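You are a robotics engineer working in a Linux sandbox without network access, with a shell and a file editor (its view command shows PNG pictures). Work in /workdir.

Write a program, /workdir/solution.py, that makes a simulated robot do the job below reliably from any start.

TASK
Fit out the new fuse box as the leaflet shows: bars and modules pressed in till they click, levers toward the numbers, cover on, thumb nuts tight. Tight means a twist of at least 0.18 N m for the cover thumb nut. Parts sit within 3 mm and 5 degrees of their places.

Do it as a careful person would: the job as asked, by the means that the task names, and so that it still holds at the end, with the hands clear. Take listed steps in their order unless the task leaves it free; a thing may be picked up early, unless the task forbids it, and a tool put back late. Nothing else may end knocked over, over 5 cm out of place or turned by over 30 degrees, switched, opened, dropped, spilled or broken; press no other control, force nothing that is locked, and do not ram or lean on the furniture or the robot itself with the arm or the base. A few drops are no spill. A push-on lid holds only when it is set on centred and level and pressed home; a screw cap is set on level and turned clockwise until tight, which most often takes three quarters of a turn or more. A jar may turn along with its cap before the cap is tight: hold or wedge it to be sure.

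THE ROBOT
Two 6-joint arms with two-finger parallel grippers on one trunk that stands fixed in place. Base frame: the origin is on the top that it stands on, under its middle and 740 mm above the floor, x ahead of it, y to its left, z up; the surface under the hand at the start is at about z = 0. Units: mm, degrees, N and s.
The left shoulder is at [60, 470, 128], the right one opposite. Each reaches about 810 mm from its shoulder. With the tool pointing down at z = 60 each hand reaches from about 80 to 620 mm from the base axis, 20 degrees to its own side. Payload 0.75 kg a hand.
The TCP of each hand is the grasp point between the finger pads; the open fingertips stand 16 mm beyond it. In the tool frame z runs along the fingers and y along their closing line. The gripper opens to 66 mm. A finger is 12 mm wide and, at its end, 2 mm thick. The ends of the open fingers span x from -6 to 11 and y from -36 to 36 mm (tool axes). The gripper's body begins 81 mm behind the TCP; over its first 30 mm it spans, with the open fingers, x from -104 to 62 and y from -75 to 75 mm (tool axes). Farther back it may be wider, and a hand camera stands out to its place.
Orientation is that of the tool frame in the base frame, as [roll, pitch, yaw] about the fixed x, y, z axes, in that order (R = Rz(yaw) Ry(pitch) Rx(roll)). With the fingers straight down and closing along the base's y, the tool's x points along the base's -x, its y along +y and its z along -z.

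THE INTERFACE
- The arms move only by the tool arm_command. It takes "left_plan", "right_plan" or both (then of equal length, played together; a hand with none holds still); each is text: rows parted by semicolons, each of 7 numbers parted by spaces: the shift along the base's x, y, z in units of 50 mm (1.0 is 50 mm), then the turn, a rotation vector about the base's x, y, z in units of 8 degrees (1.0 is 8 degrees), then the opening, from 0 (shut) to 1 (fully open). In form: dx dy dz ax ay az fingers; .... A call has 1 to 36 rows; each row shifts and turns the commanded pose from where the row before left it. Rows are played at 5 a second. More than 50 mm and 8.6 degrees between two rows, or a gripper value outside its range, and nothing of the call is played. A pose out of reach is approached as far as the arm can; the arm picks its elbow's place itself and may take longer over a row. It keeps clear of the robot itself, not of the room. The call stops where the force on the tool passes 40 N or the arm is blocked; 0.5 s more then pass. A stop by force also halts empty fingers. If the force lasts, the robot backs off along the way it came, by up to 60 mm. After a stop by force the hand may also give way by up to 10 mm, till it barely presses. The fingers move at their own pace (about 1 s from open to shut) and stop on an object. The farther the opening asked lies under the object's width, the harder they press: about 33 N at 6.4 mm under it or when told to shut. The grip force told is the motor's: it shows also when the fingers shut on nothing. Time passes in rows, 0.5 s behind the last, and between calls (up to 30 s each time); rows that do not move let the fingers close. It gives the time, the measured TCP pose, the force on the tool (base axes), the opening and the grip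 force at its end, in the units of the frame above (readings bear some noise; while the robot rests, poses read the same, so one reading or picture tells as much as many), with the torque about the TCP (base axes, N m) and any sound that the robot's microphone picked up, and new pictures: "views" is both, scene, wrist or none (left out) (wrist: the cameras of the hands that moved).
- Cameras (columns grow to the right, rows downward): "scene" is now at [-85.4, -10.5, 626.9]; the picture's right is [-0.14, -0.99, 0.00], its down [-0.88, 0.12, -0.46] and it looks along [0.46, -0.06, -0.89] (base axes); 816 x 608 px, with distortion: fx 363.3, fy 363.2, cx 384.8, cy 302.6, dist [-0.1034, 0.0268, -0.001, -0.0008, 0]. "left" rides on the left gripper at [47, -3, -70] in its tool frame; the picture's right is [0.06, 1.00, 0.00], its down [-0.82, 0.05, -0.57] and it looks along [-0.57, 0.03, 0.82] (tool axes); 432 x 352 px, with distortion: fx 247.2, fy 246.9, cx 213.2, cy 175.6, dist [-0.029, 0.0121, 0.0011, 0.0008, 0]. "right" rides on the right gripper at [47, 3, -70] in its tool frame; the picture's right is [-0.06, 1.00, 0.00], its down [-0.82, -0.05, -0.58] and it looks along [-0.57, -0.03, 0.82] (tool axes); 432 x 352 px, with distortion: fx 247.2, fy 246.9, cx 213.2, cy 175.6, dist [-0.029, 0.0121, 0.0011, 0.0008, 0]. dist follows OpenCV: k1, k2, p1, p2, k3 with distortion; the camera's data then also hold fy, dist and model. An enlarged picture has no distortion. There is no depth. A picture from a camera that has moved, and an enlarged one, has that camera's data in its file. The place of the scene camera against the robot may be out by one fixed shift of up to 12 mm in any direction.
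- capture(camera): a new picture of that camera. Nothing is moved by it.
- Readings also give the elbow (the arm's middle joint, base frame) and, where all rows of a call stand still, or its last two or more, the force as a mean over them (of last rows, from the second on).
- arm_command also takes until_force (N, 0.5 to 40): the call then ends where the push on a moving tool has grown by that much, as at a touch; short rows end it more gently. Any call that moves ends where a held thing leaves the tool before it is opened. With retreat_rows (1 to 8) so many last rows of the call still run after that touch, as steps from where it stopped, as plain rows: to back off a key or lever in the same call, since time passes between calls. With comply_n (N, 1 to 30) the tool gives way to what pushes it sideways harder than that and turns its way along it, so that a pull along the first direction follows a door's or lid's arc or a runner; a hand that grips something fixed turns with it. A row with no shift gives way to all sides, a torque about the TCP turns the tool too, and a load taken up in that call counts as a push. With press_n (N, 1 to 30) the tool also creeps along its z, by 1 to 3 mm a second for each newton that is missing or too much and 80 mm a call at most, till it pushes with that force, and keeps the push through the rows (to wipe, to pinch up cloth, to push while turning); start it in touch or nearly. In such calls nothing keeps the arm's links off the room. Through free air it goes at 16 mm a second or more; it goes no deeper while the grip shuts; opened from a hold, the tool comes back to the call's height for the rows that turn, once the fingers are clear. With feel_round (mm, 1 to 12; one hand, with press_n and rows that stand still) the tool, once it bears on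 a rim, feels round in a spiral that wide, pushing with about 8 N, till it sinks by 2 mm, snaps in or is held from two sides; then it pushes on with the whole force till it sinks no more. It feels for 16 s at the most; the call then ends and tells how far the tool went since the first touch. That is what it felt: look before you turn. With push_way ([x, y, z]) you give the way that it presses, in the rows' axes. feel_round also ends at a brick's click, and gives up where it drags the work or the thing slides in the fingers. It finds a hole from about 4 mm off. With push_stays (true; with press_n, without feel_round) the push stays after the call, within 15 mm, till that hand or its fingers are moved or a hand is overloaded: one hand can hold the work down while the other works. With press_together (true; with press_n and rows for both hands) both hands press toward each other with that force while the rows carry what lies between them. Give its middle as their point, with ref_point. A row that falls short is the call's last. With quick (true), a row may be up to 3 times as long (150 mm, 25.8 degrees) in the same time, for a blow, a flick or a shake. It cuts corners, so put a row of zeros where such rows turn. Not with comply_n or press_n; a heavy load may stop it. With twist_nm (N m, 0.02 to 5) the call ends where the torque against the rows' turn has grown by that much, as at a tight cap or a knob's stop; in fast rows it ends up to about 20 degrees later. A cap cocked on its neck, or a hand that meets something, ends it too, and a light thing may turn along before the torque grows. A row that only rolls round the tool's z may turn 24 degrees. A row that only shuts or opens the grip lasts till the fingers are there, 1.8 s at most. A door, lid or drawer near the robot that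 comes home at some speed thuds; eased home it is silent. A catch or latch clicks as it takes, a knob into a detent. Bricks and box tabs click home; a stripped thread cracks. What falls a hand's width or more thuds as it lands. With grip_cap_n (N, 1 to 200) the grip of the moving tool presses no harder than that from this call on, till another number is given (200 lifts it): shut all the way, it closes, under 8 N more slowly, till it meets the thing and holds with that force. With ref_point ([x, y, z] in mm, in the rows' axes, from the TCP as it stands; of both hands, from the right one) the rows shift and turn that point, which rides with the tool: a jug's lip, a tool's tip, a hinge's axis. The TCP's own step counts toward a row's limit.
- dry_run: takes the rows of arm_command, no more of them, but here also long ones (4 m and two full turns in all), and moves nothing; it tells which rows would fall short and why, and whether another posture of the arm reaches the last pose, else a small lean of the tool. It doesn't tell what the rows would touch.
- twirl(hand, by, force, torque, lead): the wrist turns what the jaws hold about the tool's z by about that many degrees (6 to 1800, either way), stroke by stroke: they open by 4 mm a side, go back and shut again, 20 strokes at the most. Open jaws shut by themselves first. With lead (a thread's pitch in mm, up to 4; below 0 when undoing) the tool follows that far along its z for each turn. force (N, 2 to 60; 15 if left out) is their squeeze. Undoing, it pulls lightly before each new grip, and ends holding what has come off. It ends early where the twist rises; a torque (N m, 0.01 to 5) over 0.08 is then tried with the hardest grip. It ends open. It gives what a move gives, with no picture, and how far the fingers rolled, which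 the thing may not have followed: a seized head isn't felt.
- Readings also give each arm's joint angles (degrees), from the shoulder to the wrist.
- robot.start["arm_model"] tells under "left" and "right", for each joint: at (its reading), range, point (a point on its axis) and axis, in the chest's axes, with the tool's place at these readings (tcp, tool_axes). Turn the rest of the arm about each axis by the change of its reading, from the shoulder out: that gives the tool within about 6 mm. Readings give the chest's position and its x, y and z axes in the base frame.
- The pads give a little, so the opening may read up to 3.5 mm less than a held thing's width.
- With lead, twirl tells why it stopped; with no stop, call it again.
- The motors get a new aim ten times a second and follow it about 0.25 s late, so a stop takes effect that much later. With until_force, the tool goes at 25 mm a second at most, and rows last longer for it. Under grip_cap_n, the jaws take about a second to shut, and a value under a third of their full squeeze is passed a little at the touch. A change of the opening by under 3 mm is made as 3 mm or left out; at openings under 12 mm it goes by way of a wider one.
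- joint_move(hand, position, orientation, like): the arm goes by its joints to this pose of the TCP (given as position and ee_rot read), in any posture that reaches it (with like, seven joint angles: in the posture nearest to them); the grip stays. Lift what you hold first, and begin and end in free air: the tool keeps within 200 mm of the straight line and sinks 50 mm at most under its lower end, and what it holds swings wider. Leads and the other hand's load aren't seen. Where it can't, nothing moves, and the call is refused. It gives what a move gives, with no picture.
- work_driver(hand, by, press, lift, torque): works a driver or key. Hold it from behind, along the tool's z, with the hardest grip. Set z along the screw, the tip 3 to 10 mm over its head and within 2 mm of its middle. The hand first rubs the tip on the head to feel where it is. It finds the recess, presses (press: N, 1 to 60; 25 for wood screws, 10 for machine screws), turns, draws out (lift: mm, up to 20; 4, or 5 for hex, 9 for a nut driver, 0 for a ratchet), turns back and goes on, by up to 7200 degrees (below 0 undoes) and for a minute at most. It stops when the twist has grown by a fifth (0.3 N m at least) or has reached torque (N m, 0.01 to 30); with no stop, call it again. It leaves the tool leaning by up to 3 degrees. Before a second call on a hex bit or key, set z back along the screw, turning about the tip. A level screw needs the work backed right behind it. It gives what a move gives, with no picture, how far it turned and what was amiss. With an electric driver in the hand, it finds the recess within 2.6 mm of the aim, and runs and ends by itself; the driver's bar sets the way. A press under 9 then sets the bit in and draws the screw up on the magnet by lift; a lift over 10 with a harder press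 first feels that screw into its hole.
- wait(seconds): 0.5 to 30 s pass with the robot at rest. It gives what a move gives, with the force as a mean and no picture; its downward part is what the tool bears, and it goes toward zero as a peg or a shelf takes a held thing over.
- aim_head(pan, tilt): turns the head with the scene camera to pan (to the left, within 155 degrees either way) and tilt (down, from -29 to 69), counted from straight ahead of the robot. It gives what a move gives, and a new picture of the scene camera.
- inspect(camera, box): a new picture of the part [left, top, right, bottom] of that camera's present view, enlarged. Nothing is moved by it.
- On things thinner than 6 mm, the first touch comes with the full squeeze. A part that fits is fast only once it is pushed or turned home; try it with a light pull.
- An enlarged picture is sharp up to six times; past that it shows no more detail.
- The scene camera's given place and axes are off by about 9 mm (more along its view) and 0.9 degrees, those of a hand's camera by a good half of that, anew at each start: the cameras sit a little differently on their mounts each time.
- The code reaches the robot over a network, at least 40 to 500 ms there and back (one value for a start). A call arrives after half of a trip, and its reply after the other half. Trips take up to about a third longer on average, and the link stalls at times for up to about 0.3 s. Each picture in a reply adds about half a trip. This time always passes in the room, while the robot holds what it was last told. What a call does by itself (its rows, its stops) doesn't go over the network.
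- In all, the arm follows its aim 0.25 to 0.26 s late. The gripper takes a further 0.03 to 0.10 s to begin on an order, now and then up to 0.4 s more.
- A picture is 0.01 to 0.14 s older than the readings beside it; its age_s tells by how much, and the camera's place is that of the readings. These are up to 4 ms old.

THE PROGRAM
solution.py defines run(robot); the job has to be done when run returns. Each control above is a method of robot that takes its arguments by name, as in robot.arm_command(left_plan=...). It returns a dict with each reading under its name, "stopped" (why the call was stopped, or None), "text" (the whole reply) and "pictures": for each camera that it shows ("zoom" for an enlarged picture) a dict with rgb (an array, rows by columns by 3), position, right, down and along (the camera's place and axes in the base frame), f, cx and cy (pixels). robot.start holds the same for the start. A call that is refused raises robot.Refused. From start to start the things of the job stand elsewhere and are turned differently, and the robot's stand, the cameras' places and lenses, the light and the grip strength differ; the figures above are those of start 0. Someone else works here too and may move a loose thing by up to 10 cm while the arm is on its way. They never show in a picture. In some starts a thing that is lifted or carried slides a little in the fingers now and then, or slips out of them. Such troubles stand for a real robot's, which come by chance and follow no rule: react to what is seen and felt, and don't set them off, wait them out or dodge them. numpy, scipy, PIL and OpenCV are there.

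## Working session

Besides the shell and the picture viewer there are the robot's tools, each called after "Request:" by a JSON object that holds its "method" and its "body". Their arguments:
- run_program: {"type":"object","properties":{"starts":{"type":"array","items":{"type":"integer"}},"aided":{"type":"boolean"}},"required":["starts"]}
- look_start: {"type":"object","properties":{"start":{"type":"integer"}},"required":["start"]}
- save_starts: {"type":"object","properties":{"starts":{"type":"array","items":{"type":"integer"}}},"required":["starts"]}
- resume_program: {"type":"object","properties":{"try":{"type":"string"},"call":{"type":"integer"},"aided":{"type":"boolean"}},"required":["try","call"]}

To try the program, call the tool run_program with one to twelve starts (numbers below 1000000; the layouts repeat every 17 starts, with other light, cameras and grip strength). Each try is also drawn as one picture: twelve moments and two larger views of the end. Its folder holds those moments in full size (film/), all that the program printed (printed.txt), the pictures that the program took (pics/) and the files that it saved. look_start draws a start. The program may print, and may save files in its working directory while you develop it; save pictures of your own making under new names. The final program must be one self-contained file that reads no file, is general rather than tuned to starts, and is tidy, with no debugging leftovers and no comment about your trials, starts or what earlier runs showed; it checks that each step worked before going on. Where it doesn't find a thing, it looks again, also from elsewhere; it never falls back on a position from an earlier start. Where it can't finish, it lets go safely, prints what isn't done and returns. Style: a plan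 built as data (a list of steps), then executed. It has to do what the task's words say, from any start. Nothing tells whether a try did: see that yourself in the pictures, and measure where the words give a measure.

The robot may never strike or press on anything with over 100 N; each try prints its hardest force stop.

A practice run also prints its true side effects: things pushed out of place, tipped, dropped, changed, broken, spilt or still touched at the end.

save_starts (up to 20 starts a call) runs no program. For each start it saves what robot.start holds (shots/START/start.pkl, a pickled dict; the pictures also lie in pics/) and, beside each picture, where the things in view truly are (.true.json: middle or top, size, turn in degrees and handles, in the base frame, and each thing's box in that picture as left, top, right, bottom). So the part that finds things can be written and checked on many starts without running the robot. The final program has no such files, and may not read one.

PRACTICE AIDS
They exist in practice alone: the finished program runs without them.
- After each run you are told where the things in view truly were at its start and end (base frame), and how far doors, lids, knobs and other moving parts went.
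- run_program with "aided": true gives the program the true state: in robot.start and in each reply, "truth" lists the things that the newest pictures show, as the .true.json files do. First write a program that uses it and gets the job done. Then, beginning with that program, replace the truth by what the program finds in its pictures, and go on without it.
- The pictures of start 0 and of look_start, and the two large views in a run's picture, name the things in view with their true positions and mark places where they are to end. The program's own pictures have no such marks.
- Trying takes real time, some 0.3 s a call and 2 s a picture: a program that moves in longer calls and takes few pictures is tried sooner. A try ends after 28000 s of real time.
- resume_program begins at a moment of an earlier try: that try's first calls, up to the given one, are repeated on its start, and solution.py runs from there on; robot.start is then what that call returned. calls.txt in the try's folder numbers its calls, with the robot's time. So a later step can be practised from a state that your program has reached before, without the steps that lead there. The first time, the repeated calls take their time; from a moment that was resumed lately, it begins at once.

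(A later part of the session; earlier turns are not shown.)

```bash
cd /workdir; cat src/d_vision.py
```

```text
# ---------------------------------------------------------------------------
# Pictures
# ---------------------------------------------------------------------------

def camera_pose(picture):
    axes = np.column_stack([picture["right"], picture["down"], picture["along"]])
    return pose(picture["position"], Rotation.from_matrix(axes).as_matrix())


def tone_of(rgb):
    """Colours on a scale on which a change of light is only a shift."""
    return np.log(np.asarray(rgb, np.float32) + 40.0)


PALETTE = np.array(list(COLOURS.values()), float)


@lru_cache(maxsize=None)
def colour_table(colour):
    """For each cell of the colour cube, how much it looks like a colour in light, in shade or under glare."""
    own, wooden = PALETTE[colour], COLOUR_NAMES[colour] in ("table", "wood")
    looks = [own * light * (1 + warm * (1 - light) * np.array([0.25, 0, -0.35]))
             for light in (0.5, 0.62, 0.75, 0.88, 1.0 if np.ptp(own) < 50 else 0.38) for warm in (0, 1)]
    looks += [own + glare * (250 - own) for glare in np.linspace(0, 0.2 if own.max() < 60 else 0.4, 5)]
    looks += [np.minimum(own * light, 250) for light in (1.15, 1.3)]
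    cells = tone_of(np.stack(np.meshgrid(*[np.arange(43) * 6 + 3] * 3, indexing="ij"), -1))
    vivid = 0.0 if wooden else np.ptp(tone_of(own))
    weights = np.array([[1, 1, 1], [1, 0, -1], [-1, 2, -1]]).T / (0.36, 0.07 + 0.06 * vivid, 0.06 + 0.08 * vivid)
    far = np.min([np.sum(((cells - tone_of(look)) @ weights) ** 2, -1) for look in looks], 0)
    return np.float32(1.0 / (1.0 + (far / 4.0) ** 3))


def sample(image, pixels):
    """Interpolated values of an image at an (n, m, 2) array of pixels; zero outside it."""
    return cv2.remap(image, pixels.astype(np.float32), None, cv2.INTER_LINEAR)


class View:
    """An undistorted picture, with the best guess of where its camera was.

    `things` are always pairs of a shape and its pose."""

    def __init__(self, picture, T=None):
        self.rgb = np.ascontiguousarray(picture["rgb"])
        self.height, self.width = self.rgb.shape[:2]
        self.f, self.centre = picture["f"], np.array([picture["cx"], picture["cy"]])
        self.T = camera_pose(picture) if T is None else T
        self.tone = cv2.GaussianBlur(tone_of(self.rgb), (0, 0), 0.8)
        self.colour_cells = tuple(np.moveaxis(cv2.GaussianBlur(self.rgb, (0, 0), 0.7) // 6, -1, 0))
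        self.maps = {}

    @property
    def eye(self):
        return self.T[:3, 3]

    def project(self, points):
        local = (points - self.eye) @ self.T[:3, :3]
        return self.centre + self.f * local[..., :2] / np.maximum(local[..., 2:], 1.0)

    def rays(self, pixels):
        flat = (np.asarray(pixels, float) - self.centre) / self.f
        return np.concatenate([flat, np.ones(flat.shape[:-1] + (1,))], -1) @ self.T[:3, :3].T

    def on_plane(self, pixels, height):
        rays = self.rays(pixels)
        return self.eye + rays * ((height - self.eye[2]) / np.minimum(rays[..., 2], -1e-3))[..., None]

    def shows(self, pixels, border=3):
        return np.all((pixels > border) & (pixels < np.array([self.width, self.height]) - 1 - border), -1)

    def scale(self, point):
        """Pixels to the millimetre at a point."""
        return self.f / size(point - self.eye)

    def hidden(self, points, things):
        behind = np.zeros(len(points), bool)
        for shape, T in things:
            behind |= ~shape.sees(apply(inverse(T), self.eye), apply(inverse(T), points))
        return behind

    def render(self, pixels, things):
        """For each pixel the thing that it should show (-1 for the table), its colour, its shading and its depth."""
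        rays, nearest = self.rays(pixels), np.full(len(pixels), np.inf)
        which, colours, shade = np.full(len(pixels), -1), np.zeros(len(pixels), int), np.ones(len(pixels))
        for index, (shape, T) in enumerate(things):
            depth, plane = shape.cast(apply(inverse(T), self.eye), rays @ T[:3, :3])
            front = depth < nearest
            which[front], nearest[front] = index, depth[front]
            colours[front] = shape.colours[shape.plane_piece[plane[front]]]
            shade[front] = 0.68 + 0.32 * (shape.planes[plane[front], :3] @ T[2, :3])
        return which, colours, shade, nearest

    def silhouette(self, things, grow=0):
        mask = np.zeros((self.height, self.width), np.uint8)
        for shape, T in things:
            for vertices, _ in shape.pieces:
                corners = np.clip(self.project(apply(T, vertices)), -1e4, 1e4).round().astype(np.int32)
                cv2.fillConvexPoly(mask, cv2.convexHull(corners), 1)
        return cv2.dilate(mask, np.ones((2 * grow + 1,) * 2, np.uint8)) > 0

    def likeness(self, colour):
        """How much each pixel looks like a colour, from 0 to 1."""
        if colour not in self.maps:
            self.maps[colour] = colour_table(colour)[self.colour_cells]
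        return self.maps[colour]

    @cached_property
    def ground(self):
        """1 where the bare table shows: smooth patches, of which a good part has its colour."""
        x, y = self.slopes(0.5)
        warmth = self.tone[..., 0] - self.tone[..., 2]
        smooth = np.sum(x * x + y * y, -1) < 0.045 ** 2
        smooth &= (self.likeness(0) > 0.3) | ((self.tone.min(-1) > tone_of(150)) & (warmth > -0.04))
        count, patches = cv2.connectedComponents(cv2.erode(np.uint8(smooth), np.ones((2, 2), np.uint8)), connectivity=4)
        areas = np.bincount(patches.ravel(), minlength=count)
        wooden = np.bincount(patches.ravel(), ((self.likeness(0) > 0.5) & (warmth > 0.27)).ravel(), count)
        bare = (wooden > 0.25 * areas) & (areas > 25) & (np.arange(count) > 0)
        return cv2.dilate(np.float32(bare[patches]), np.ones((3, 3), np.uint8))

    def slopes(self, blur):
        if ("slopes", blur) not in self.maps:
            smooth = cv2.GaussianBlur(self.tone, (0, 0), blur)
            self.maps["slopes", blur] = cv2.Sobel(smooth, -1, 1, 0) / 8, cv2.Sobel(smooth, -1, 0, 1) / 8
        return self.maps["slopes", blur]

    def ridges(self, blur):
        """The strength of the edges times the cosine and sine of twice their direction, spread by `blur` pixels."""
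        if ("ridges", blur) not in self.maps:
            x, y = self.slopes(0.3)
            xx, yy, xy = np.sum(x * x, -1), np.sum(y * y, -1), np.sum(x * y, -1)
            double = np.dstack([yy - xx, -2 * xy]) / (xx + yy + 0.03 ** 2)[..., None]
            double = cv2.GaussianBlur(double, (0, 0), blur) * max(1.0, 0.7 * blur)
            self.maps["ridges", blur] = double / np.maximum(size(double), 1.0)[..., None]
        return self.maps["ridges", blur]


# ---------------------------------------------------------------------------
# Fitting a shape to pictures by its edges
# ---------------------------------------------------------------------------

def agreement(step, expected, faint):
    """How much a step in tone looks like an edge with the expected step, from 0 to 1.

    Shadows change the brightness much more than the hue, so only a great step in brightness is relied on."""
    squared, brightness = np.sum(step * step, -1), expected.mean(-1, keepdims=True)
    step = step - 0.45 * step.mean(-1, keepdims=True)
    expected = expected - brightness + 0.55 * (brightness - np.clip(brightness, -0.4, 0.4))
    lean = np.sum(step * expected, -1) / (size(step) + 1e-4) - 0.35 * size(expected)
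    return squared / (squared + faint ** 2) * np.clip(0.75 + lean / 0.18, 0, 1)


class Outline:
    """The edges of a thing that a view should show, and the step in tone across each."""

    def __init__(self, view, shape, T, others=(), most=500):
        points, ways, _ = shape.edges
        index = np.flatnonzero(view.shows(view.project(apply(T, points))))
        index = index[::1 + len(index) // (3 * most)]
        index = index[shape.edges_seen(apply(inverse(T), view.eye), index)]
        index = index[~view.hidden(apply(T, points[index]), others)]
        index = index[np.unique(view.project(apply(T, points[index])) // 3 @ (1, 1000), return_index=True)[1]]
        self.view, self.index, self.local, self.ways = view, index, points[index], ways[index]
        self.place(T)
        sides = np.vstack([self.pixels + 0.7 * self.normals, self.pixels - 0.7 * self.normals])
        _, colours, shade, _ = view.render(sides, [(shape, T), *others])
        self.steps = np.subtract(*tone_of(PALETTE[colours] * shade[:, None]).reshape(2, -1, 3))
        self.offsets = self.strengths = None

    def place(self, T):
        points = apply(T, self.local)
        self.pixels = self.view.project(points)
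        self.along = unit(self.view.project(points + self.ways @ T[:3, :3].T * 0.2) - self.pixels)
        self.normals = self.along[:, ::-1] * (1, -1)

    def search(self, T, reach):
        """Finds the candidate edges within `reach` pixels across each sample."""
        self.place(T)
        steps = np.arange(-reach - 2, reach + 2.01, 0.5)
        line = self.pixels[:, None] + steps[:, None] * self.normals[:, None]
        corner = (self.view.width - 1, self.view.height - 1)
        profile = sum(sample(self.view.tone, np.clip(line + side * self.along[:, None], 0, corner)) for side in (-1.5, 0, 1.5))
        change = (profile[:, 2:] - profile[:, :-2]) / 3
        slope = size(change)
        before, here, after = slope[:, :-4], slope[:, 2:-2], slope[:, 4:]
        peak = (here >= slope[:, 1:-3]) & (here > slope[:, 3:-1])
        self.offsets = steps[3:-3] + np.clip((after - before) / (2 * (2 * here - before - after) + 1e-6), -0.5, 0.5)
        self.strengths = peak * agreement(change[:, 2:-2], self.steps[:, None], 0.04)

    def match(self, T, spread):
        """Distances to the most likely edges, their weights, and the rates by a small move of the thing."""
        points = apply(T, self.local)
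        distance = self.offsets - np.sum((self.view.project(points) - self.pixels) * self.normals, 1)[:, None]
        weight = self.strengths * np.exp(-0.5 * (distance / spread) ** 2)
        best = (np.arange(len(points)), weight.argmax(1))
        local = (points - self.view.eye) @ self.view.T[:3, :3]
        rate = np.c_[self.normals, -np.sum(self.normals * local[:, :2], 1) / local[:, 2]] * self.view.f / local[:, 2:]
        rate = rate @ self.view.T[:3, :3].T
        return distance[best], weight[best], np.c_[rate, np.radians(np.cross(points - T[:3, 3], rate))]


@dataclass
class Fit:
    """A fitted pose, how well it is known, and the share of its edges that were found."""
    T: np.ndarray
    information: np.ndarray
    quality: float
    view: View = None


NO_FIT = Fit(np.eye(4), np.zeros((6, 6)), 0.0)


def fit_edges(view, shape, T, prior, others=(), reaches=(8, 4, 2), expected=None):
    """Moves the shape from T till its edges meet the view's. `prior` weighs the pose `expected` (T unless given)."""
    expected = T if expected is None else expected
    fit = Fit(T, np.zeros((6, 6)), 0.0)
    for stage, reach in enumerate(reaches):
        if stage % 2 == 0:
            outline = Outline(view, shape, T, others)
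        if len(outline.local) < 12:
            break
        outline.search(T, reach)
        for spread in np.geomspace(reach / 1.5, max(reach / 4, 0.8), 4):
            distance, weight, rate = outline.match(T, spread)
            scaled = weight / (0.3 * spread ** 2) / max(1.0, len(weight) / 80.0)
            information = rate.T @ (rate * scaled[:, None])
            pull = rate.T @ (scaled * distance) + prior @ difference(expected, T)
            T = moved(T, np.linalg.solve(information + prior, pull))
            fit = Fit(T, information, float(weight.mean()), view)
    return fit


def hunt(view, shape, T, prior, others=()):
    """The pose near T, within the prior's spread, whose edges agree best with the view; by a narrowing search."""
    outline = Outline(view, shape, T, others, 110)
    if len(outline.local) < 12:
        return T
    normals = outline.normals[None, :, :, None].astype(np.float32)
    factor = np.linalg.cholesky(np.linalg.inv(prior))
    pixels = np.sqrt(np.mean(np.sum(np.square(outline_rates(outline, T) @ factor), 1)))
    blurs = [blur for blur in (6.0, 4.5, 3.0) if blur < pixels / 2] + [2.4, 1.8, 1.4, 1.0, 1.0]
    moves = RANDOM.standard_normal((int(np.clip(100 * pixels, 500, 3000)), 6)) @ factor.T
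    for blur in blurs:
        slopes, seen = view.slopes(blur), view.project(apply(moved(T, moves), outline.local))
        change = sample(slopes[0], seen) * normals[:, :, 0] + sample(slopes[1], seen) * normals[:, :, 1]
        score = agreement(change, outline.steps, 0.07 / blur).mean(1) - 0.002 * np.sum(moves @ prior * moves, 1)
        best = moves[np.argsort(-score)[:16]]
        moves = np.vstack([best, np.repeat(best, 20, 0) + RANDOM.standard_normal((320, 16)) / 8 @ (best - best.mean(0))])
    return moved(T, best[0])


def outline_rates(outline, T):
    outline.search(T, 1)
    return outline.match(T, 1.0)[2]


def as_seen(view, shape, T, others):
    """The shape with only those edges that a view shows well, each just where it shows it."""
    outline, twin = Outline(view, shape, T, others, 2000), copy.copy(shape)
    if len(outline.local):
        outline.search(T, 2)
        distance, weight, rate = outline.match(T, 1.5)
        points = outline.local + (rate[:, :3] * (distance / size(rate[:, :3]) ** 2)[:, None]) @ T[:3, :3]
        if np.sum(weight > 0.35) > 40:
            twin.edges = tuple(values[weight > 0.35] for values in (points, outline.ways, shape.edges[2][outline.index]))
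    return twin


def snugness(view, shape, T, others):
    """The share of the shape's edges that a view shows just where they should be."""
    outline = Outline(view, shape, T, others, 2000)
    if not len(outline.local):
        return 0.0
    outline.search(T, 1)
    return outline.match(T, 0.4)[1].mean()


def balanced(shares, amounts):
    """A mean of the colours' shares that is low where one colour is missing, even a rare one."""
    weights = np.sqrt(amounts) + 1e-6
    return np.exp(np.sum(weights * np.log(shares + 0.1), 0) / weights.sum(0)) - 0.1


def colour_match(view, shape, T, others=()):
    """How far the thing's pixels have its colours. Those lost in glare may have any."""
    corners = view.project(apply(T, shape.vertices))
    pixels = RANDOM.uniform(corners.min(0), corners.max(0), (1500, 2))
    pixels = pixels[view.shows(pixels)]
    which, colours, _, _ = view.render(pixels, [(shape, T), *others])
    found, amounts = np.unique(colours[which == 0], return_counts=True)
    glare = np.float32(view.rgb.min(-1) > 240) / 2
    shares = [sample(np.maximum(view.likeness(colour), glare), pixels[None, (which == 0) & (colours == colour)]).mean()
              for colour in found]
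    return float(balanced(np.array(shares), amounts)) if shares else 0.0


def sight(view, shape, T, prior, others=(), tries=1):
    """Finds the shape near T. Further tries start from the best so far."""
    best = Fit(T, np.zeros((6, 6)), -1.0)
    for attempt in range(tries):
        fit = fit_edges(view, shape, hunt(view, shape, best.T, prior * (1, 3)[attempt % 2], others), prior, others, (4, 2, 2), T)
        best = max(best, fit, key=lambda fit: fit.quality)
    return best


# ---------------------------------------------------------------------------
# Searching a picture for a thing that rests on the table
# ---------------------------------------------------------------------------

TABLE_LOW, TABLE_HIGH = np.array([-40.0, -1000.0]), np.array([700.0, 1000.0])


def facing(view, shape, poses):
    """For each pose, the direction of the shape's sketch that is nearest to the view's."""
    return np.argmax(unit(apply(inverse(poses), view.eye[None])[:, 0] - shape.middle) @ shape.sketch.directions.T, 1)


def along_edges(view, shape, poses, side, ridges):
    """The points on the sketch's edges, and how far a map of ridges runs their way there."""
    points = apply(poses, shape.sketch.edge_points[side])
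    pixels = view.project(points)
    x, y = np.moveaxis(unit(view.project(points + shape.sketch.edge_ways[side] @ poses[:, :3, :3].swapaxes(1, 2)) - pixels), -1, 0)
    ridges = sample(ridges, pixels)
    return points, np.maximum(ridges[..., 0] * (x * x - y * y) + ridges[..., 1] * 2 * x * y, -0.2)


def resemblance(view, shape, poses, allowed, blur, with_edges=True):
    """How well the shape matches the colours and edges of the allowed pixels at each of many poses."""
    def mean(values, pixels, among=True):
        usable = sample(allowed, pixels) * among
        amount = np.sum(0.25 * among + 0.75 * usable, 1)
        return np.sum(values * usable, 1) / (amount + 1e-6), amount

    sketch, side = shape.sketch, facing(view, shape, poses)
    faces, halo = (view.project(apply(poses, points[side])) for points in (sketch.face_points, sketch.halo_points))
    solid = 1 - 0.85 * sample(view.ground, faces)
    shares = [mean(sample(view.likeness(colour), faces) * (1 if COLOUR_NAMES[colour] == "wood" else solid), faces,
                   sketch.face_colours[side] == colour) for colour in np.unique(shape.colours)]
    score = balanced(*np.swapaxes(shares, 0, 1)) * (0.3 + 0.7 * np.sqrt(mean(sample(view.ground, halo), halo)[0]))
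    if not with_edges:
        return score
    points, ridges = along_edges(view, shape, poses, side, view.ridges(blur))
    return score * (0.25 + mean(ridges, view.project(points))[0])


def onto_pixels(view, kind, poses, pixels):
    """Shifts the poses, level, till some point of the thing's telling colour shows at the pixels."""
    sketch = kind.shape.sketch
    own = sketch.face_points[sketch.face_colours == COLOUR_NAMES.index(kind.colour)]
    points = apply(poses, own[RANDOM.integers(len(own), size=len(poses)), None])[:, 0]
    return pose(view.on_plane(pixels, points[:, 2]) - points) @ poses


def over_table(view, pixels, height):
    places = view.on_plane(pixels, height)[..., :2]
    return np.all((places > TABLE_LOW) & (places < TABLE_HIGH), -1)


def distinct(kind, poses, scores, count, apart):
    """The best poses, leaving out those that differ from a better one by less than `apart` of the thing's size."""
    marks = apply(poses, np.array([kind.shape.low, kind.shape.high, kind.shape.middle]))
    marks = marks[:, 2 * (len(kind.symmetries) > 2):].reshape(len(poses), -1)
    scores, chosen = scores.copy(), []
    while len(chosen) < count and scores.max() > -np.inf:
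        chosen.append(scores.argmax())
        scores[size(marks - marks[chosen[-1]]) < apart * kind.shape.span] = -np.inf
    return poses[chosen]


def fittest(view, kind, poses, score, axes, strides, effort, repeats=1):
    """Thins out the poses and improves them by ever smaller random moves, as long as the strides along these axes."""
    def scores_of(poses, blur, with_edges=True):
        return np.concatenate([score(part, blur, with_edges) for part in np.array_split(poses, 1 + len(poses) // 2000)])

    blur = max(1.0, round(kind.shape.span * view.scale(poses[:, :3, 3].mean(0)) / 40))
    poses = poses[np.argsort(-scores_of(poses, blur, False))[:3000 * effort]]
    poses = distinct(kind, poses, scores_of(poses, blur), 80 * effort, 0.2)
    for step, survivors in np.repeat([(0.06, 60), (0.05, 40), (0.035, 28), (0.025, 18), (0.015, 12), (0.01, 4)], repeats, 0):
        middles = pose(apply(poses, kind.shape.middle[None]), axes)
        moves = RANDOM.standard_normal((len(poses), 16, 6)) * step * strides * (np.arange(16) > 0)[:, None]
        moves *= RANDOM.random(moves.shape) < 4 / np.count_nonzero(strides)
        tried = middles @ from_vector(moves) @ inverse(middles) @ poses[:, None]
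        scores = scores_of(tried.reshape(-1, 4, 4), blur if step > 0.02 else max(1.0, blur / 2)).reshape(-1, 16)
        poses = distinct(kind, tried[np.arange(len(poses)), scores.argmax(1)], scores.max(1), survivors * effort, 0.15)
    return poses


def search(view, kind, taken, effort=1):
    """The most likely poses of a thing that rests on the table, best first, where none of the things taken hides it."""
    shape, allowed = kind.shape, np.float32(~view.silhouette(taken))
    pixels = np.argwhere(view.likeness(COLOUR_NAMES.index(kind.colour)) * allowed * (1 - view.ground) > 0.3)[:, ::-1]
    pixels = pixels[over_table(view, pixels, shape.high[2] / 2)]
    if not len(pixels):
        return np.zeros((0, 4, 4))
    count = effort * min(9000, 600 + 8 * len(pixels))
    poses = turn(2, RANDOM.uniform(-kind.swing, kind.swing, count)) @ kind.rests[RANDOM.integers(len(kind.rests), size=count)]
    return fittest(view, kind, onto_pixels(view, kind, poses, pixels[RANDOM.integers(len(pixels), size=count)]),
                   lambda poses, *detail: resemblance(view, shape, poses, allowed, *detail),
                   None, np.array([0.7 * shape.span, 0.7 * shape.span, 0, 0, 0, min(kind.swing, 150)]), effort)


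# ---------------------------------------------------------------------------
# Searching a picture for a part that has fallen and may lie in any way, on or against other things
# ---------------------------------------------------------------------------

FACES_DOWN = np.array([np.eye(4), turn(0, 90), turn(0, -90), turn(1, 90), turn(1, -90), turn(0, 180)])
EDGE_WIDTH, EDGE_PAR = 8.0, 0.3  # an edge counts like a strip of colour that wide, by how much stronger it shows than that


class Novelty:
    """What a view shows beyond the known things. The scenery and the clutter may look like anything."""

    def __init__(self, view, things, scenery, clutter):
        def full(values, grow=1, how=cv2.INTER_LINEAR):
            values = cv2.resize(np.float32(values).reshape(*grid.shape[:2], -1), (view.width, view.height), interpolation=how)
            return cv2.dilate(values, np.ones((grow, grow), np.uint8))

        grid = np.dstack(np.meshgrid(np.arange(1, view.width, 3), np.arange(1, view.height, 3)))
        pixels = grid.reshape(-1, 2)
        which, colours, shade, depth = map(np.concatenate, zip(*(view.render(part, things + scenery) for part in np.array_split(pixels, 8))))
        cluttered = (clutter[tuple(cells_of(view.on_plane(pixels, 0)).T)] > 0) | ~over_table(view, pixels, 0)
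        self.view, self.heights, self.maps = view, relief(things), {}
        self.free = 1 - full((which >= len(things)) | ((which < 0) & cluttered), 5)
        self.explained = np.max([view.ground] + [view.likeness(colour) * full(colours == colour, 5) for colour in np.unique(colours)], 0)
        self.depth = full(np.minimum(depth, 5000), how=cv2.INTER_NEAREST)
        self.expected = View(dict(rgb=np.uint8(full(PALETTE[colours] * shade[:, None])), f=view.f, cx=0, cy=0), view.T)
        self.scale = view.scale(view.on_plane(np.array([view.width, view.height]) / 2, 30))
        missing = EDGE_PAR * size(self.expected.ridges(2.0)) - np.sum(view.ridges(2.0) * self.expected.ridges(2.0), -1)
        self.missing = cv2.GaussianBlur(missing, (0, 0), 3 * self.scale) * self.free * EDGE_WIDTH * self.scale / 4

    def gain(self, colour, blur):
        """For each pixel, how much better a face of this colour would explain it, and the known edges missing there."""
        if (colour, blur) not in self.maps:
            gain = np.log((self.view.likeness(colour) * (1 - 0.85 * self.view.ground) + 0.1) / (self.explained + 0.1))
            self.maps[colour, blur] = cv2.GaussianBlur(np.minimum(gain, 3 * self.free), (0, 0), blur) + self.missing
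        return self.maps[colour, blur]

    def ridges(self, blur):
        if blur not in self.maps:
            known = np.clip(1.5 * np.sum(unit(self.view.ridges(blur)) * self.expected.ridges(max(blur, 2.0)), -1), 0, 1)
            self.maps[blur] = self.view.ridges(blur) * ((1 - 0.8 * known) * self.free)[..., None]
        return self.maps[blur]

    def gap(self, shape, poses):
        """How far the shape is above what it could rest on."""
        points = apply(poses, shape.cloud[::1 + len(shape.cloud) // 120])
        return (points[..., 2] - self.heights[tuple(np.moveaxis(cells_of(points), -1, 0))]).min(1)

    def score(self, shape, poses, blur, whole=True):
        """How much the shape would explain at each pose, in square millimetres; less where it floats or sinks in."""
        def in_sight(points):
            return np.clip((sample(self.depth, view.project(points)) - (points - view.eye) @ view.T[:3, 2]) / 8 + 2, 0, 1)

        view, sketch, side = self.view, shape.sketch, facing(self.view, shape, poses)
        points, zoom = apply(poses, sketch.face_points[side]), view.scale(poses[:, :3, 3]) / self.scale
        pixels = view.project(points)
        gains = sum(sample(self.gain(colour, blur), pixels) * (sketch.face_colours[side] == colour) for colour in np.unique(shape.colours))
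        score = np.sum(gains * in_sight(points) * sketch.face_areas[side], 1) * zoom ** 2
        if not whole:
            return score
        points, ridges = along_edges(view, shape, poses, side, self.ridges(blur))
        score += np.mean((ridges - EDGE_PAR) * in_sight(points), 1) * sketch.edge_length[side] * EDGE_WIDTH * zoom
        return score - 0.4 * shape.span * np.maximum(np.abs(self.gap(shape, poses) + 1) - 3, 0)

    def search(self, kind, effort):
        """The most likely poses of a part, best first, and their scores."""
        view, shape, count = self.view, kind.shape, 12000 * effort
        fresh = view.likeness(COLOUR_NAMES.index(kind.colour)) * (1 - view.ground) * self.free * (1.05 - self.explained)
        chances = np.float64(cv2.GaussianBlur(fresh, (0, 0), 2 * self.scale)).ravel() ** 2 + 1e-12
        pixels = np.column_stack(np.divmod(RANDOM.choice(len(chances), count, p=chances / chances.sum()), view.width)[::-1])
        poses = turn(2, RANDOM.uniform(-180, 180, count)) @ FACES_DOWN[RANDOM.integers(len(FACES_DOWN), size=count)]
        poses = moved(poses, RANDOM.standard_normal((count, 6)) * (0, 0, 0, 1, 1, 0) * RANDOM.choice((2, 6, 15, 35), (count, 1)))
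        poses = onto_pixels(view, kind, raised(poses, 40), pixels)
        for _ in range(3):
            rays = apply(poses, shape.middle[None])[:, 0] - view.eye
            poses = pose(rays * (-self.gap(shape, poses) / rays[:, 2])[:, None]) @ poses
        poses = fittest(view, kind, poses, lambda *arguments: self.score(shape, *arguments), view.T[:3, :3],
                        np.r_[shape.span * np.array([0.7, 0.7, 1.4]), 150, 150, 150], effort, 3)
        return poses, self.score(shape, poses, max(1.0, round(self.scale)))
```

```bash
cd /workdir; cat src/e_arm.py src/f_planning.py
```

```text
# ---------------------------------------------------------------------------
# An arm: its soft joints, the errors of its readings and its camera
# ---------------------------------------------------------------------------

ROW_SHIFT, ROW_TURN, MOST_ROWS = 45.0, 8.2, 36
TUCKED = np.array([0.0, -15.0, 80.0, 0.0, 105.0, 0.0])
STIFFNESS = np.array([3.0, 6.0, 5.0, 2.0, 2.0, 1.0])  # N m per degree


def friction(q):
    """How far each joint trails its aim."""
    return np.array([0.125, 0.0016 * wrist_reach(q), 0.35, 0.13, 0.19, 0.12])


def sag(q):
    """How far each joint hangs beyond its aim."""
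    return np.array([0, 0.0023 * wrist_reach(q), 0.5 * np.sin(np.radians(q[1] + q[2])), 0, 0, 0])


def steps_between(a, b, step=ROW_SHIFT, angle=ROW_TURN):
    """Evenly spaced poses after a, up to b."""
    change = difference(b, a)
    count = int(np.ceil(max(size(change[:3]) / step, size(change[3:]) / angle, 1e-6)))
    return moved(a, np.arange(1, count + 1)[:, None] / count * change)


def joint_steps(shoulder, corners, step=36.0, angle=7.2):
    """Joint angles along straight lines between the corners, evenly spaced in the tool's motion."""
    fine = np.vstack([np.linspace(a, b, 24, endpoint=False) for a, b in zip(corners, corners[1:])] + [corners[-1]])
    poses = tool_pose(shoulder, fine)
    change = difference(poses[1:], poses[:-1])
    effort = np.r_[0, np.cumsum(np.maximum(size(change[:, :3]) / step, size(change[:, 3:]) / angle) + 1e-6)]
    marks = np.linspace(0, effort[-1], int(np.ceil(effort[-1])) + 1)[1:]
    return np.column_stack([np.interp(marks, effort, joint) for joint in fine.T])


class Arm:
    """Poses and joint angles are the true ones, as far as they are known, unless they are called `read`."""

    def __init__(self, robot, hand):
        self.robot, self.hand, self.reply = robot, hand, robot.start
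        self.side, self.drift = 1 if hand == "left" else -1, np.zeros(3)
        self.read_mount = inverse(self.read_pose) @ camera_pose(robot.start["pictures"][hand])
        self.offsets, self.shoulder, self.mount = np.zeros(6), SHOULDERS[hand], self.read_mount
        self.opening, self.lead = FULL_OPENING, np.zeros(6)
        self.load, self.caught = None, False

    @property
    def read_pose(self):
        rotation = Rotation.from_euler("xyz", self.reply[self.hand + "_ee_rot"], degrees=True)
        return pose(self.reply[self.hand + "_position"] + self.drift, rotation.as_matrix())

    @property
    def joints(self):
        return joints_for(SHOULDERS[self.hand], self.read_pose) + self.offsets

    @property
    def tool(self):
        return tool_pose(self.shoulder, self.joints)

    @property
    def width(self):
        return self.reply[self.hand + "_gripper_width"]

    @property
    def holds(self):
        return abs(self.width - self.load.grip.width + 1) < 4.5

    def take(self, reply):
        """Keeps the readings and minds any click. After a stop the aim is the measured pose."""
        self.reply = reply
        self.caught |= any(line.startswith("heard") and ("snap" in line or "click" in line) for line in reply["text"].splitlines())
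        if reply["stopped"]:
            self.lead = sag(self.joints)
        return reply

    def aim(self, q, lead):
        return tool_pose(SHOULDERS[self.hand], q - self.offsets + lead - sag(q))

    def rows(self, aims):
        """Rows from the present aim through others."""
        corners = [self.aim(self.joints, self.lead), *aims]
        poses = np.vstack([corners[:1]] + [steps_between(a, b) for a, b in zip(corners, corners[1:])])
        return self.still(len(poses) - 1) + np.c_[difference(poses[1:], poses[:-1]) / (50, 50, 50, 8, 8, 8), np.zeros(len(poses) - 1)]

    def still(self, count):
        return np.tile([0, 0, 0, 0, 0, 0, self.opening / FULL_OPENING], (count, 1))

    def play(self, rows, **options):
        for first in range(0, len(rows), MOST_ROWS):
            plan = {self.hand + "_plan": as_text(rows[first:first + MOST_ROWS])}
            if self.take(self.robot.arm_command(**plan, **options))["stopped"]:
                break
        return self.reply

    def follow(self, path, rest=1, touching=False, **options):
        """Goes through a list of joint angles. Each joint's aim leads it by as much as friction holds it back."""
        if joint_margin(path).min() < -8:
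            raise Trouble("the place is out of reach")
        last, lead, aims = self.joints, self.lead, []
        for q in path:
            moving = np.abs(q - last) > 0.06
            lead, last = np.where(moving, np.sign(q - last) * friction(q), lead), np.where(moving, q, last)
            aims.append(self.aim(last, lead))
        if not self.play(np.vstack([self.rows(aims), self.still(rest)]), **options)["stopped"]:
            self.lead = lead + (last - self.joints) * (1.0 if touching else 0.4)
        elif not touching:
            raise Trouble(f"the {self.hand} arm was stopped ({self.reply['stopped']})")
        return self.reply

    def glide(self, *poses, step=25.0, **options):
        """Goes in straight lines through the poses."""
        corners = [self.tool, *poses]
        line = np.vstack([steps_between(a, b, step, 6.0) for a, b in zip(corners, corners[1:])])
        return self.follow(joints_for(self.shoulder, line), **options)

    def reach(self, T, within):
        """Goes straight to a pose nearby, till the fingers' ends are that near it."""
        for _ in range(4):
            off = apply(self.tool, FINGER_END) - apply(T, FINGER_END)
            if size(off * (1, 1, 0.6)) < within and size(difference(T, self.tool)[3:]) < 0.9:
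                break
            self.glide(T, rest=2, step=15)
            if size(difference(T, self.tool)[:3]) > 4 and self.reply[self.hand + "_force"][2] > 9:
                raise Trouble("something is in the fingers' way")

    def bear(self, point, force, shares):
        """Bears straight down at a point, reaching the force by these shares of the change, a row each."""
        q = self.joints
        frames = joint_frames(self.shoulder, q)
        torques = np.array([T[:3, axis] @ np.cross(point - T[:3, 3], (0, 0, -1)) / 1000 for T, axis in zip(frames, JOINT_AXES)])
        lead = np.sign(torques) * friction(q) * (0, 1, 1, 0, 0, 0) * min(force / 4, 1) + force * torques / STIFFNESS
        if not self.play(self.rows([self.aim(q, self.lead + share * (lead - self.lead)) for share in shares]))["stopped"]:
            self.lead = lead + q - self.joints

    def press(self, point, force):
        """Presses straight down at a point for a moment and eases off again."""
        self.bear(point, force, (0.25, 0.5, 0.75, 1, 1))
        self.bear(point, 1.0, (0.5, 1))

    def set_opening(self, opening, **options):
        self.opening = min(opening, FULL_OPENING)
        return self.play(self.still(2), **options)

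    def would_see(self, tools, point):
        """For each pose of the tool, whether the point would lie well within the hand's picture."""
        seen = apply(inverse(tools @ self.mount), point[None])[:, 0]
        return size(seen[:, :2]) < 0.55 * seen[:, 2]

    def look(self):
        """A view from the hand's camera, and the joint angles read with it. Later readings are made to agree with it."""
        height, width = self.robot.start["pictures"][self.hand]["rgb"].shape[:2]
        picture = self.robot.inspect(camera=self.hand, box=[0, 0, width, height])["pictures"]["zoom"]
        stated = camera_pose(picture) @ inverse(self.read_mount)
        self.drift = np.clip(self.drift + stated[:3, 3] - self.read_pose[:3, 3], -2.5, 2.5)
        read = joints_for(SHOULDERS[self.hand], stated)
        return View(picture, tool_pose(self.shoulder, read + self.offsets) @ self.mount), read


def as_text(rows):
    return ";".join(" ".join(f"{value:.5f}" for value in row) for row in rows)


# ---------------------------------------------------------------------------
# Room to move in
# ---------------------------------------------------------------------------

CELL, MAP_LOW, MAP_SHAPE = 2.5, np.array([-350.0, -1200.0]), (470, 960)
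LEVELS = np.r_[0:100:3, 102:320:12, 700]
LEVEL_AT = np.searchsorted(LEVELS, np.arange(701), side="right") - 1
FOOT_ROOM = Shape([rod("dark", 0, 0, radius, 0, height) for radius, height in ((112, 80), (100, 128), (72, 180))])
TRUNK_ROOM = Shape([rod("steel", 0, 0, 52, 0, 50), rod("steel", 0, 0, 36, 0, 130),
                    block("steel", -150, 0, -24, 24, 0, 200), block("steel", -150, -20, -28, 28, 0, 700)])
FIXTURES = [(TRUNK_ROOM, np.eye(4)), *((FOOT_ROOM, shift(*place[:2])) for place in SHOULDERS.values())]


def cells_of(points):
    return np.clip((points[..., :2] - MAP_LOW) / CELL + 0.5, 0, np.array(MAP_SHAPE) - 1).astype(np.int32)


def relief(things):
    """The height of the things over each cell of the table."""
    heights = np.zeros(MAP_SHAPE, np.float32)
    for shape, T in things:
        for vertices, _ in shape.pieces:
            points = apply(T, vertices)
            cells = cells_of(points)
            low, high = cells.min(0), cells.max(0) + 1
            patch = np.zeros(high - low, np.float32)
            cv2.fillConvexPoly(patch, cv2.convexHull((cells - low)[:, ::-1].copy()), float(points[:, 2].max()))
            heights[low[0]:high[0], low[1]:high[1]] = np.maximum(heights[low[0]:high[0], low[1]:high[1]], patch)
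    return heights


class Room:
    """Tells how far points are from all that stands on the table; everything counts as reaching down to it."""

    def __init__(self, heights):
        self.distances = np.zeros((len(LEVELS), *MAP_SHAPE), np.uint8)
        below = np.full(MAP_SHAPE, 200.0, np.float32)
        for index, level in enumerate(LEVELS):
            beside = np.minimum(cv2.distanceTransform(np.uint8(heights <= level), cv2.DIST_L2, 3), 100) * CELL
            below = np.minimum(np.clip(beside - CELL / 2, 0, 200), below + 1.5 * (level - LEVELS[max(index - 1, 0)]))
            self.distances[index] = below

    def round(self, poses, points):
        """For each pose, the least distance of the points that ride with it, and the height of the lowest."""
        points = apply(np.float32(poses), points).astype(np.float32)
        cells, levels = cells_of(points), LEVEL_AT[np.clip(points[..., 2], 0, 700).astype(np.int32)]
        return self.distances[levels, cells[..., 0], cells[..., 1]].min(-1).astype(float), points[..., 2].min(-1)

    def for_hand(self, tools, opening):
        """The room round the fingers, and round the gripper's body."""
        round_fingers, lowest_finger = self.round(tools, finger_cloud(opening))
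        round_body, lowest = self.round(tools, GRIPPER_BODY.cloud)
        return np.where(lowest_finger > 0.5, round_fingers, 0), np.minimum(round_body, 1.5 * lowest)

    def for_forearm(self, shoulder, q):
        return self.round(joint_frames(shoulder, q)[3], np.outer(np.arange(0, 301, 30), (0, 0, 1)))[0] - 38


def passage(arm, room, end):
    """Joint angles for a way to `end` that keeps the hand and its load clear of everything."""
    def clearance(path):
        tools = tool_pose(arm.shoulder, path)
        rooms = [*room.for_hand(tools, max(round(arm.width), round(arm.opening))), room.for_forearm(arm.shoulder, path)]
        if arm.load:
            rooms += room.round(tools @ arm.load.in_hand, arm.load.shape.cloud)
        return np.minimum(np.min(rooms, 0), 3 * joint_margin(path) + 24)

    def tucked(q, share):
        return q + share * (np.r_[q[0], TUCKED[1:5], q[5]] - q)

    start, shares = arm.joints, (0, 0.2, 0.4, 0.7, 1, 1.3)
    ways = [[start, tucked(start, a), tucked(end, b), end] for a, b in sorted(itertools.product(shares, shares), key=sum)]
    for _ in range(120):
        first, last = tucked(start, RANDOM.uniform(0, 1.2)), tucked(end, RANDOM.uniform(0, 1.2))
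        between = tucked(start + RANDOM.uniform(0, 1, 6) * (end - start), 1) + RANDOM.normal(0, 1, 6) * (10, 15, 15, 10, 10, 40)
        ways.append([start, first, between, last, end])
    at_ends, best = clearance(np.array([start, end])), (-np.inf, None)
    for corners in ways:
        path = joint_steps(arm.shoulder, corners, 12.0, 4.0)
        count = np.arange(len(path))
        wanted = np.minimum(28, np.minimum(at_ends[0] + 2 * count, at_ends[1] + 2 * count[::-1]) - 3)
        best = max(best, ((clearance(path) - wanted).min(), corners), key=lambda way: way[0])
        if best[0] >= 0:
            break
    if best[0] < -18:
        raise Trouble(f"there is no free way for the {arm.hand} arm")
    return joint_steps(arm.shoulder, best[1])


# ---------------------------------------------------------------------------
# Routes: how a part gets to its seat, by way of other places on the table where one grip won't do
# ---------------------------------------------------------------------------

LEG_COST, SHOVE, SHOVE_GAP = 12.0, 40.0, 10.0
DROP = 7.0  # a part may be let go this far over the table, where the fingers stand out beyond it


@dataclass
class Leg:
    """One arm takes the part with one grip and brings it to a pose."""
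    arm: Arm
    grip: Grip
    to: np.ndarray
    final: bool
    cost: float


def shortfall(value, least, ample):
    """A cost that rises from 0 to 1 as the value sinks from ample to least, and has no end below that."""
    return np.where(value < least, np.inf, np.clip((ample - value) / (ample - least), 0, 1) ** 2)


def grip_costs(arm, grip, poses, room, lift, at_seat=False):
    """How awkward it is for an arm to have this grip on a part at each of the poses."""
    tools, costs = poses @ grip.T, np.full(len(poses), np.inf)
    fine = tools[:, 2, 2] < -0.3
    if fine.any():
        stages = np.array([tools[fine], grip.before(poses[fine], 40), raised(tools[fine], lift)])
        margins = joint_margin(joints_for(arm.shoulder, stages)) + np.array([[0], [2], [2]])
        costs[fine] = 3 * shortfall(margins.min(0), 3, 16)
    fine = np.isfinite(costs)
    if fine.any():
        q = joints_for(arm.shoulder, tools[fine])
        round_fingers, round_body = room.for_hand(tools[fine], grip.opening)
        if grip.spare:
            round_body = np.minimum(round_body, room.for_hand(grip.before(poses[fine], 40), grip.opening)[1])
        costs[fine] += 8 * shortfall(np.minimum(round_body, room.for_forearm(arm.shoulder, q)), 6, 36)
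        costs[fine] += (wrist_reach(q) / 560) ** 4 + (tools[fine, 2, 2] + 1) * 3
        if not at_seat:
            costs[fine] += 6 * shortfall(round_fingers, 1, 14) + grip.pick_cost
    return costs


def resting_places(kind, room, count):
    """Free poses on the table, away from the arms' feet, and the cost of their lack of room or steadiness."""
    places = RANDOM.uniform((70, -640, 0), (560, 640, 0), (8 * count, 3))
    places = places[np.all([size((places - shoulder)[:, :2]) > 215 for shoulder in SHOULDERS.values()], 0)]
    sides = RANDOM.integers(len(kind.unsteadiness), size=len(places)) * (RANDOM.random(len(places)) < 0.75)
    poses = pose(places) @ turn(2, RANDOM.uniform(0, 360, len(places))) @ kind.rests[sides] @ turn(2, RANDOM.choice(kind.symmetries, len(places)))
    costs = 3 * shortfall(room.round(poses, kind.shape.cloud[::2])[0], 10, 35)
    chosen = np.argsort(costs + RANDOM.uniform(0, 3, len(costs)))[:min(count, np.isfinite(costs).sum())]
    return poses[chosen], costs[chosen] + np.array(kind.unsteadiness)[sides[chosen]]


def best_leg(step, start, seat, room, holds, place_count):
    """The first leg of the best way from the pose `start`. A hold is an arm, a grip and their cost at the start."""
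    kind, at_start = step.kind, np.array([cost for _, _, cost in holds])
    seats = seat @ turn(2, np.array(kind.symmetries, float))
    at_seats = np.array([grip_costs(arm, grip, seats, room, step.fastening.over, True) + grip.seat_cost for arm, grip, _ in holds])
    strokes = np.maximum.accumulate([np.roll(at_seats, k, 1) for k in range(1 + step.fastening.stroke * len(seats) // 360)])
    at_seats = np.min([cost + 3 * shortened for shortened, cost in enumerate(strokes[:-5:-1])], 0)
    costs, ends = at_seats, seats
    if (at_start + at_seats.min(1)).min() > LEG_COST and place_count:
        places, cramped = resting_places(kind, room, place_count)
        at_places = np.array([grip_costs(arm, grip, places, room, 70) for arm, grip, _ in holds])
        onward = at_seats.min(1)
        for _ in range(4):
            from_place = (at_places + LEG_COST + onward[:, None]).min(0) + cramped
            onward = np.minimum(onward, (at_places + from_place).min(1, initial=np.inf))
        costs, ends = np.hstack([at_seats, at_places + from_place]), np.vstack([seats, places])
    total = at_start[:, None] + costs + size(ends[:, :3, 3] - start[:3, 3]) / 400
    hold, end = np.unravel_index(total.argmin(), total.shape)
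    return Leg(*holds[hold][:2], ends[end], end < len(seats), total[hold, end])


def seating_leg(arms, step, seat, room):
    """The best arm and grip for a part that sits at its seat already."""
    return best_leg(step, seat, seat, room, [(arm, grip, 0.0) for arm, grip in itertools.product(arms, step.kind.grips)], 0)


def route(arms, step, start, seat, room, failed):
    """The next leg, if any, for a part at the pose `start` or else in a hand. Grips like failed ones are shunned."""
    def holds(choice):
        return [(arm, grip, grip_costs(arm, grip, start[None], room, 45)[0] + 5 * sum(map(grip.is_like, failed)))
                for arm, grip in itertools.product(arms, choice)]

    held = start is None
    if held:
        hand = next(arm for arm in arms if arm.load)
        load, start = hand.load, hand.tool @ hand.load.in_hand
        usual = [(arm, other, np.inf) for arm, other in itertools.product(arms, step.kind.grips)]
        usual += [(hand, load.held(seat_cost=np.inf if load.askew else load.grip.seat_cost), 0.0),
                  (hand, load.held(DROP, seat_cost=np.inf), LEG_COST)]
    else:
        usual = holds(step.kind.grips)
    leg = best_leg(step, start, seat, room, usual, 520)
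    if leg.cost > 4 * LEG_COST:
        spare = [] if held else [hold for hold in holds(step.kind.spare_grips) if np.isfinite(hold[2])]
        spare.sort(key=lambda hold: hold[2] + RANDOM.uniform(0, 8))
        leg = min(leg, best_leg(step, start, seat, room, usual + spare[:100], 1200), key=lambda leg: leg.cost)
    return leg if np.isfinite(leg.cost) else None


def best_shove(arms, kind, T, room, room_without):
    """An arm, a pose of its shut fingers behind a part, and the direction in which they push it toward more room."""
    ways, points = turn(2, np.arange(0, 360, 15.0))[:, :3, 0], apply(T, kind.shape.vertices)
    ends, middle = pose(SHOVE * ways) @ T, apply(T, kind.shape.middle)
    free = np.min([room_without.round(pose(share * SHOVE * ways) @ raised(T, 4), kind.shape.cloud)[0] for share in (0.5, 1)], 0)
    after = np.min([grip_costs(arm, grip, ends, room_without, 45) for arm in arms for grip in kind.grips], 0)
    way_costs = np.minimum(after, 20) + 6 * shortfall(free, 1, 20)
    behind = np.r_[middle[:2], points[:, 2].min() + 5] + ways * (((points - middle) @ ways.T).min(0)[:, None] - SHOVE_GAP)
    chosen, (bearing, lean, roll) = RANDOM.integers(len(ways), size=6000), RANDOM.uniform(0, (360, 40, 360), (6000, 3)).T
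    tips = pose(behind[chosen]) @ turn(2, bearing) @ turn(1, lean) @ turn(2, roll) @ DOWN
    pushed, shut = pose((SHOVE + SHOVE_GAP) * ways[chosen]) @ tips, Grip(pose(-FINGER_END), 0, 0)
    costs = np.array([grip_costs(arm, shut, tips, room, 45) + grip_costs(arm, shut, pushed, room_without, 45)
                      + np.where(arm.would_see(raised(tips @ shut.T, 45), middle), way_costs[chosen], np.inf) for arm in arms])
    if not np.isfinite(costs.min()):
        raise Trouble("it can be neither gripped nor pushed")
    hand, best = np.unravel_index(costs.argmin(), costs.shape)
    return arms[hand], tips[best] @ shut.T, ways[chosen[best]]
```

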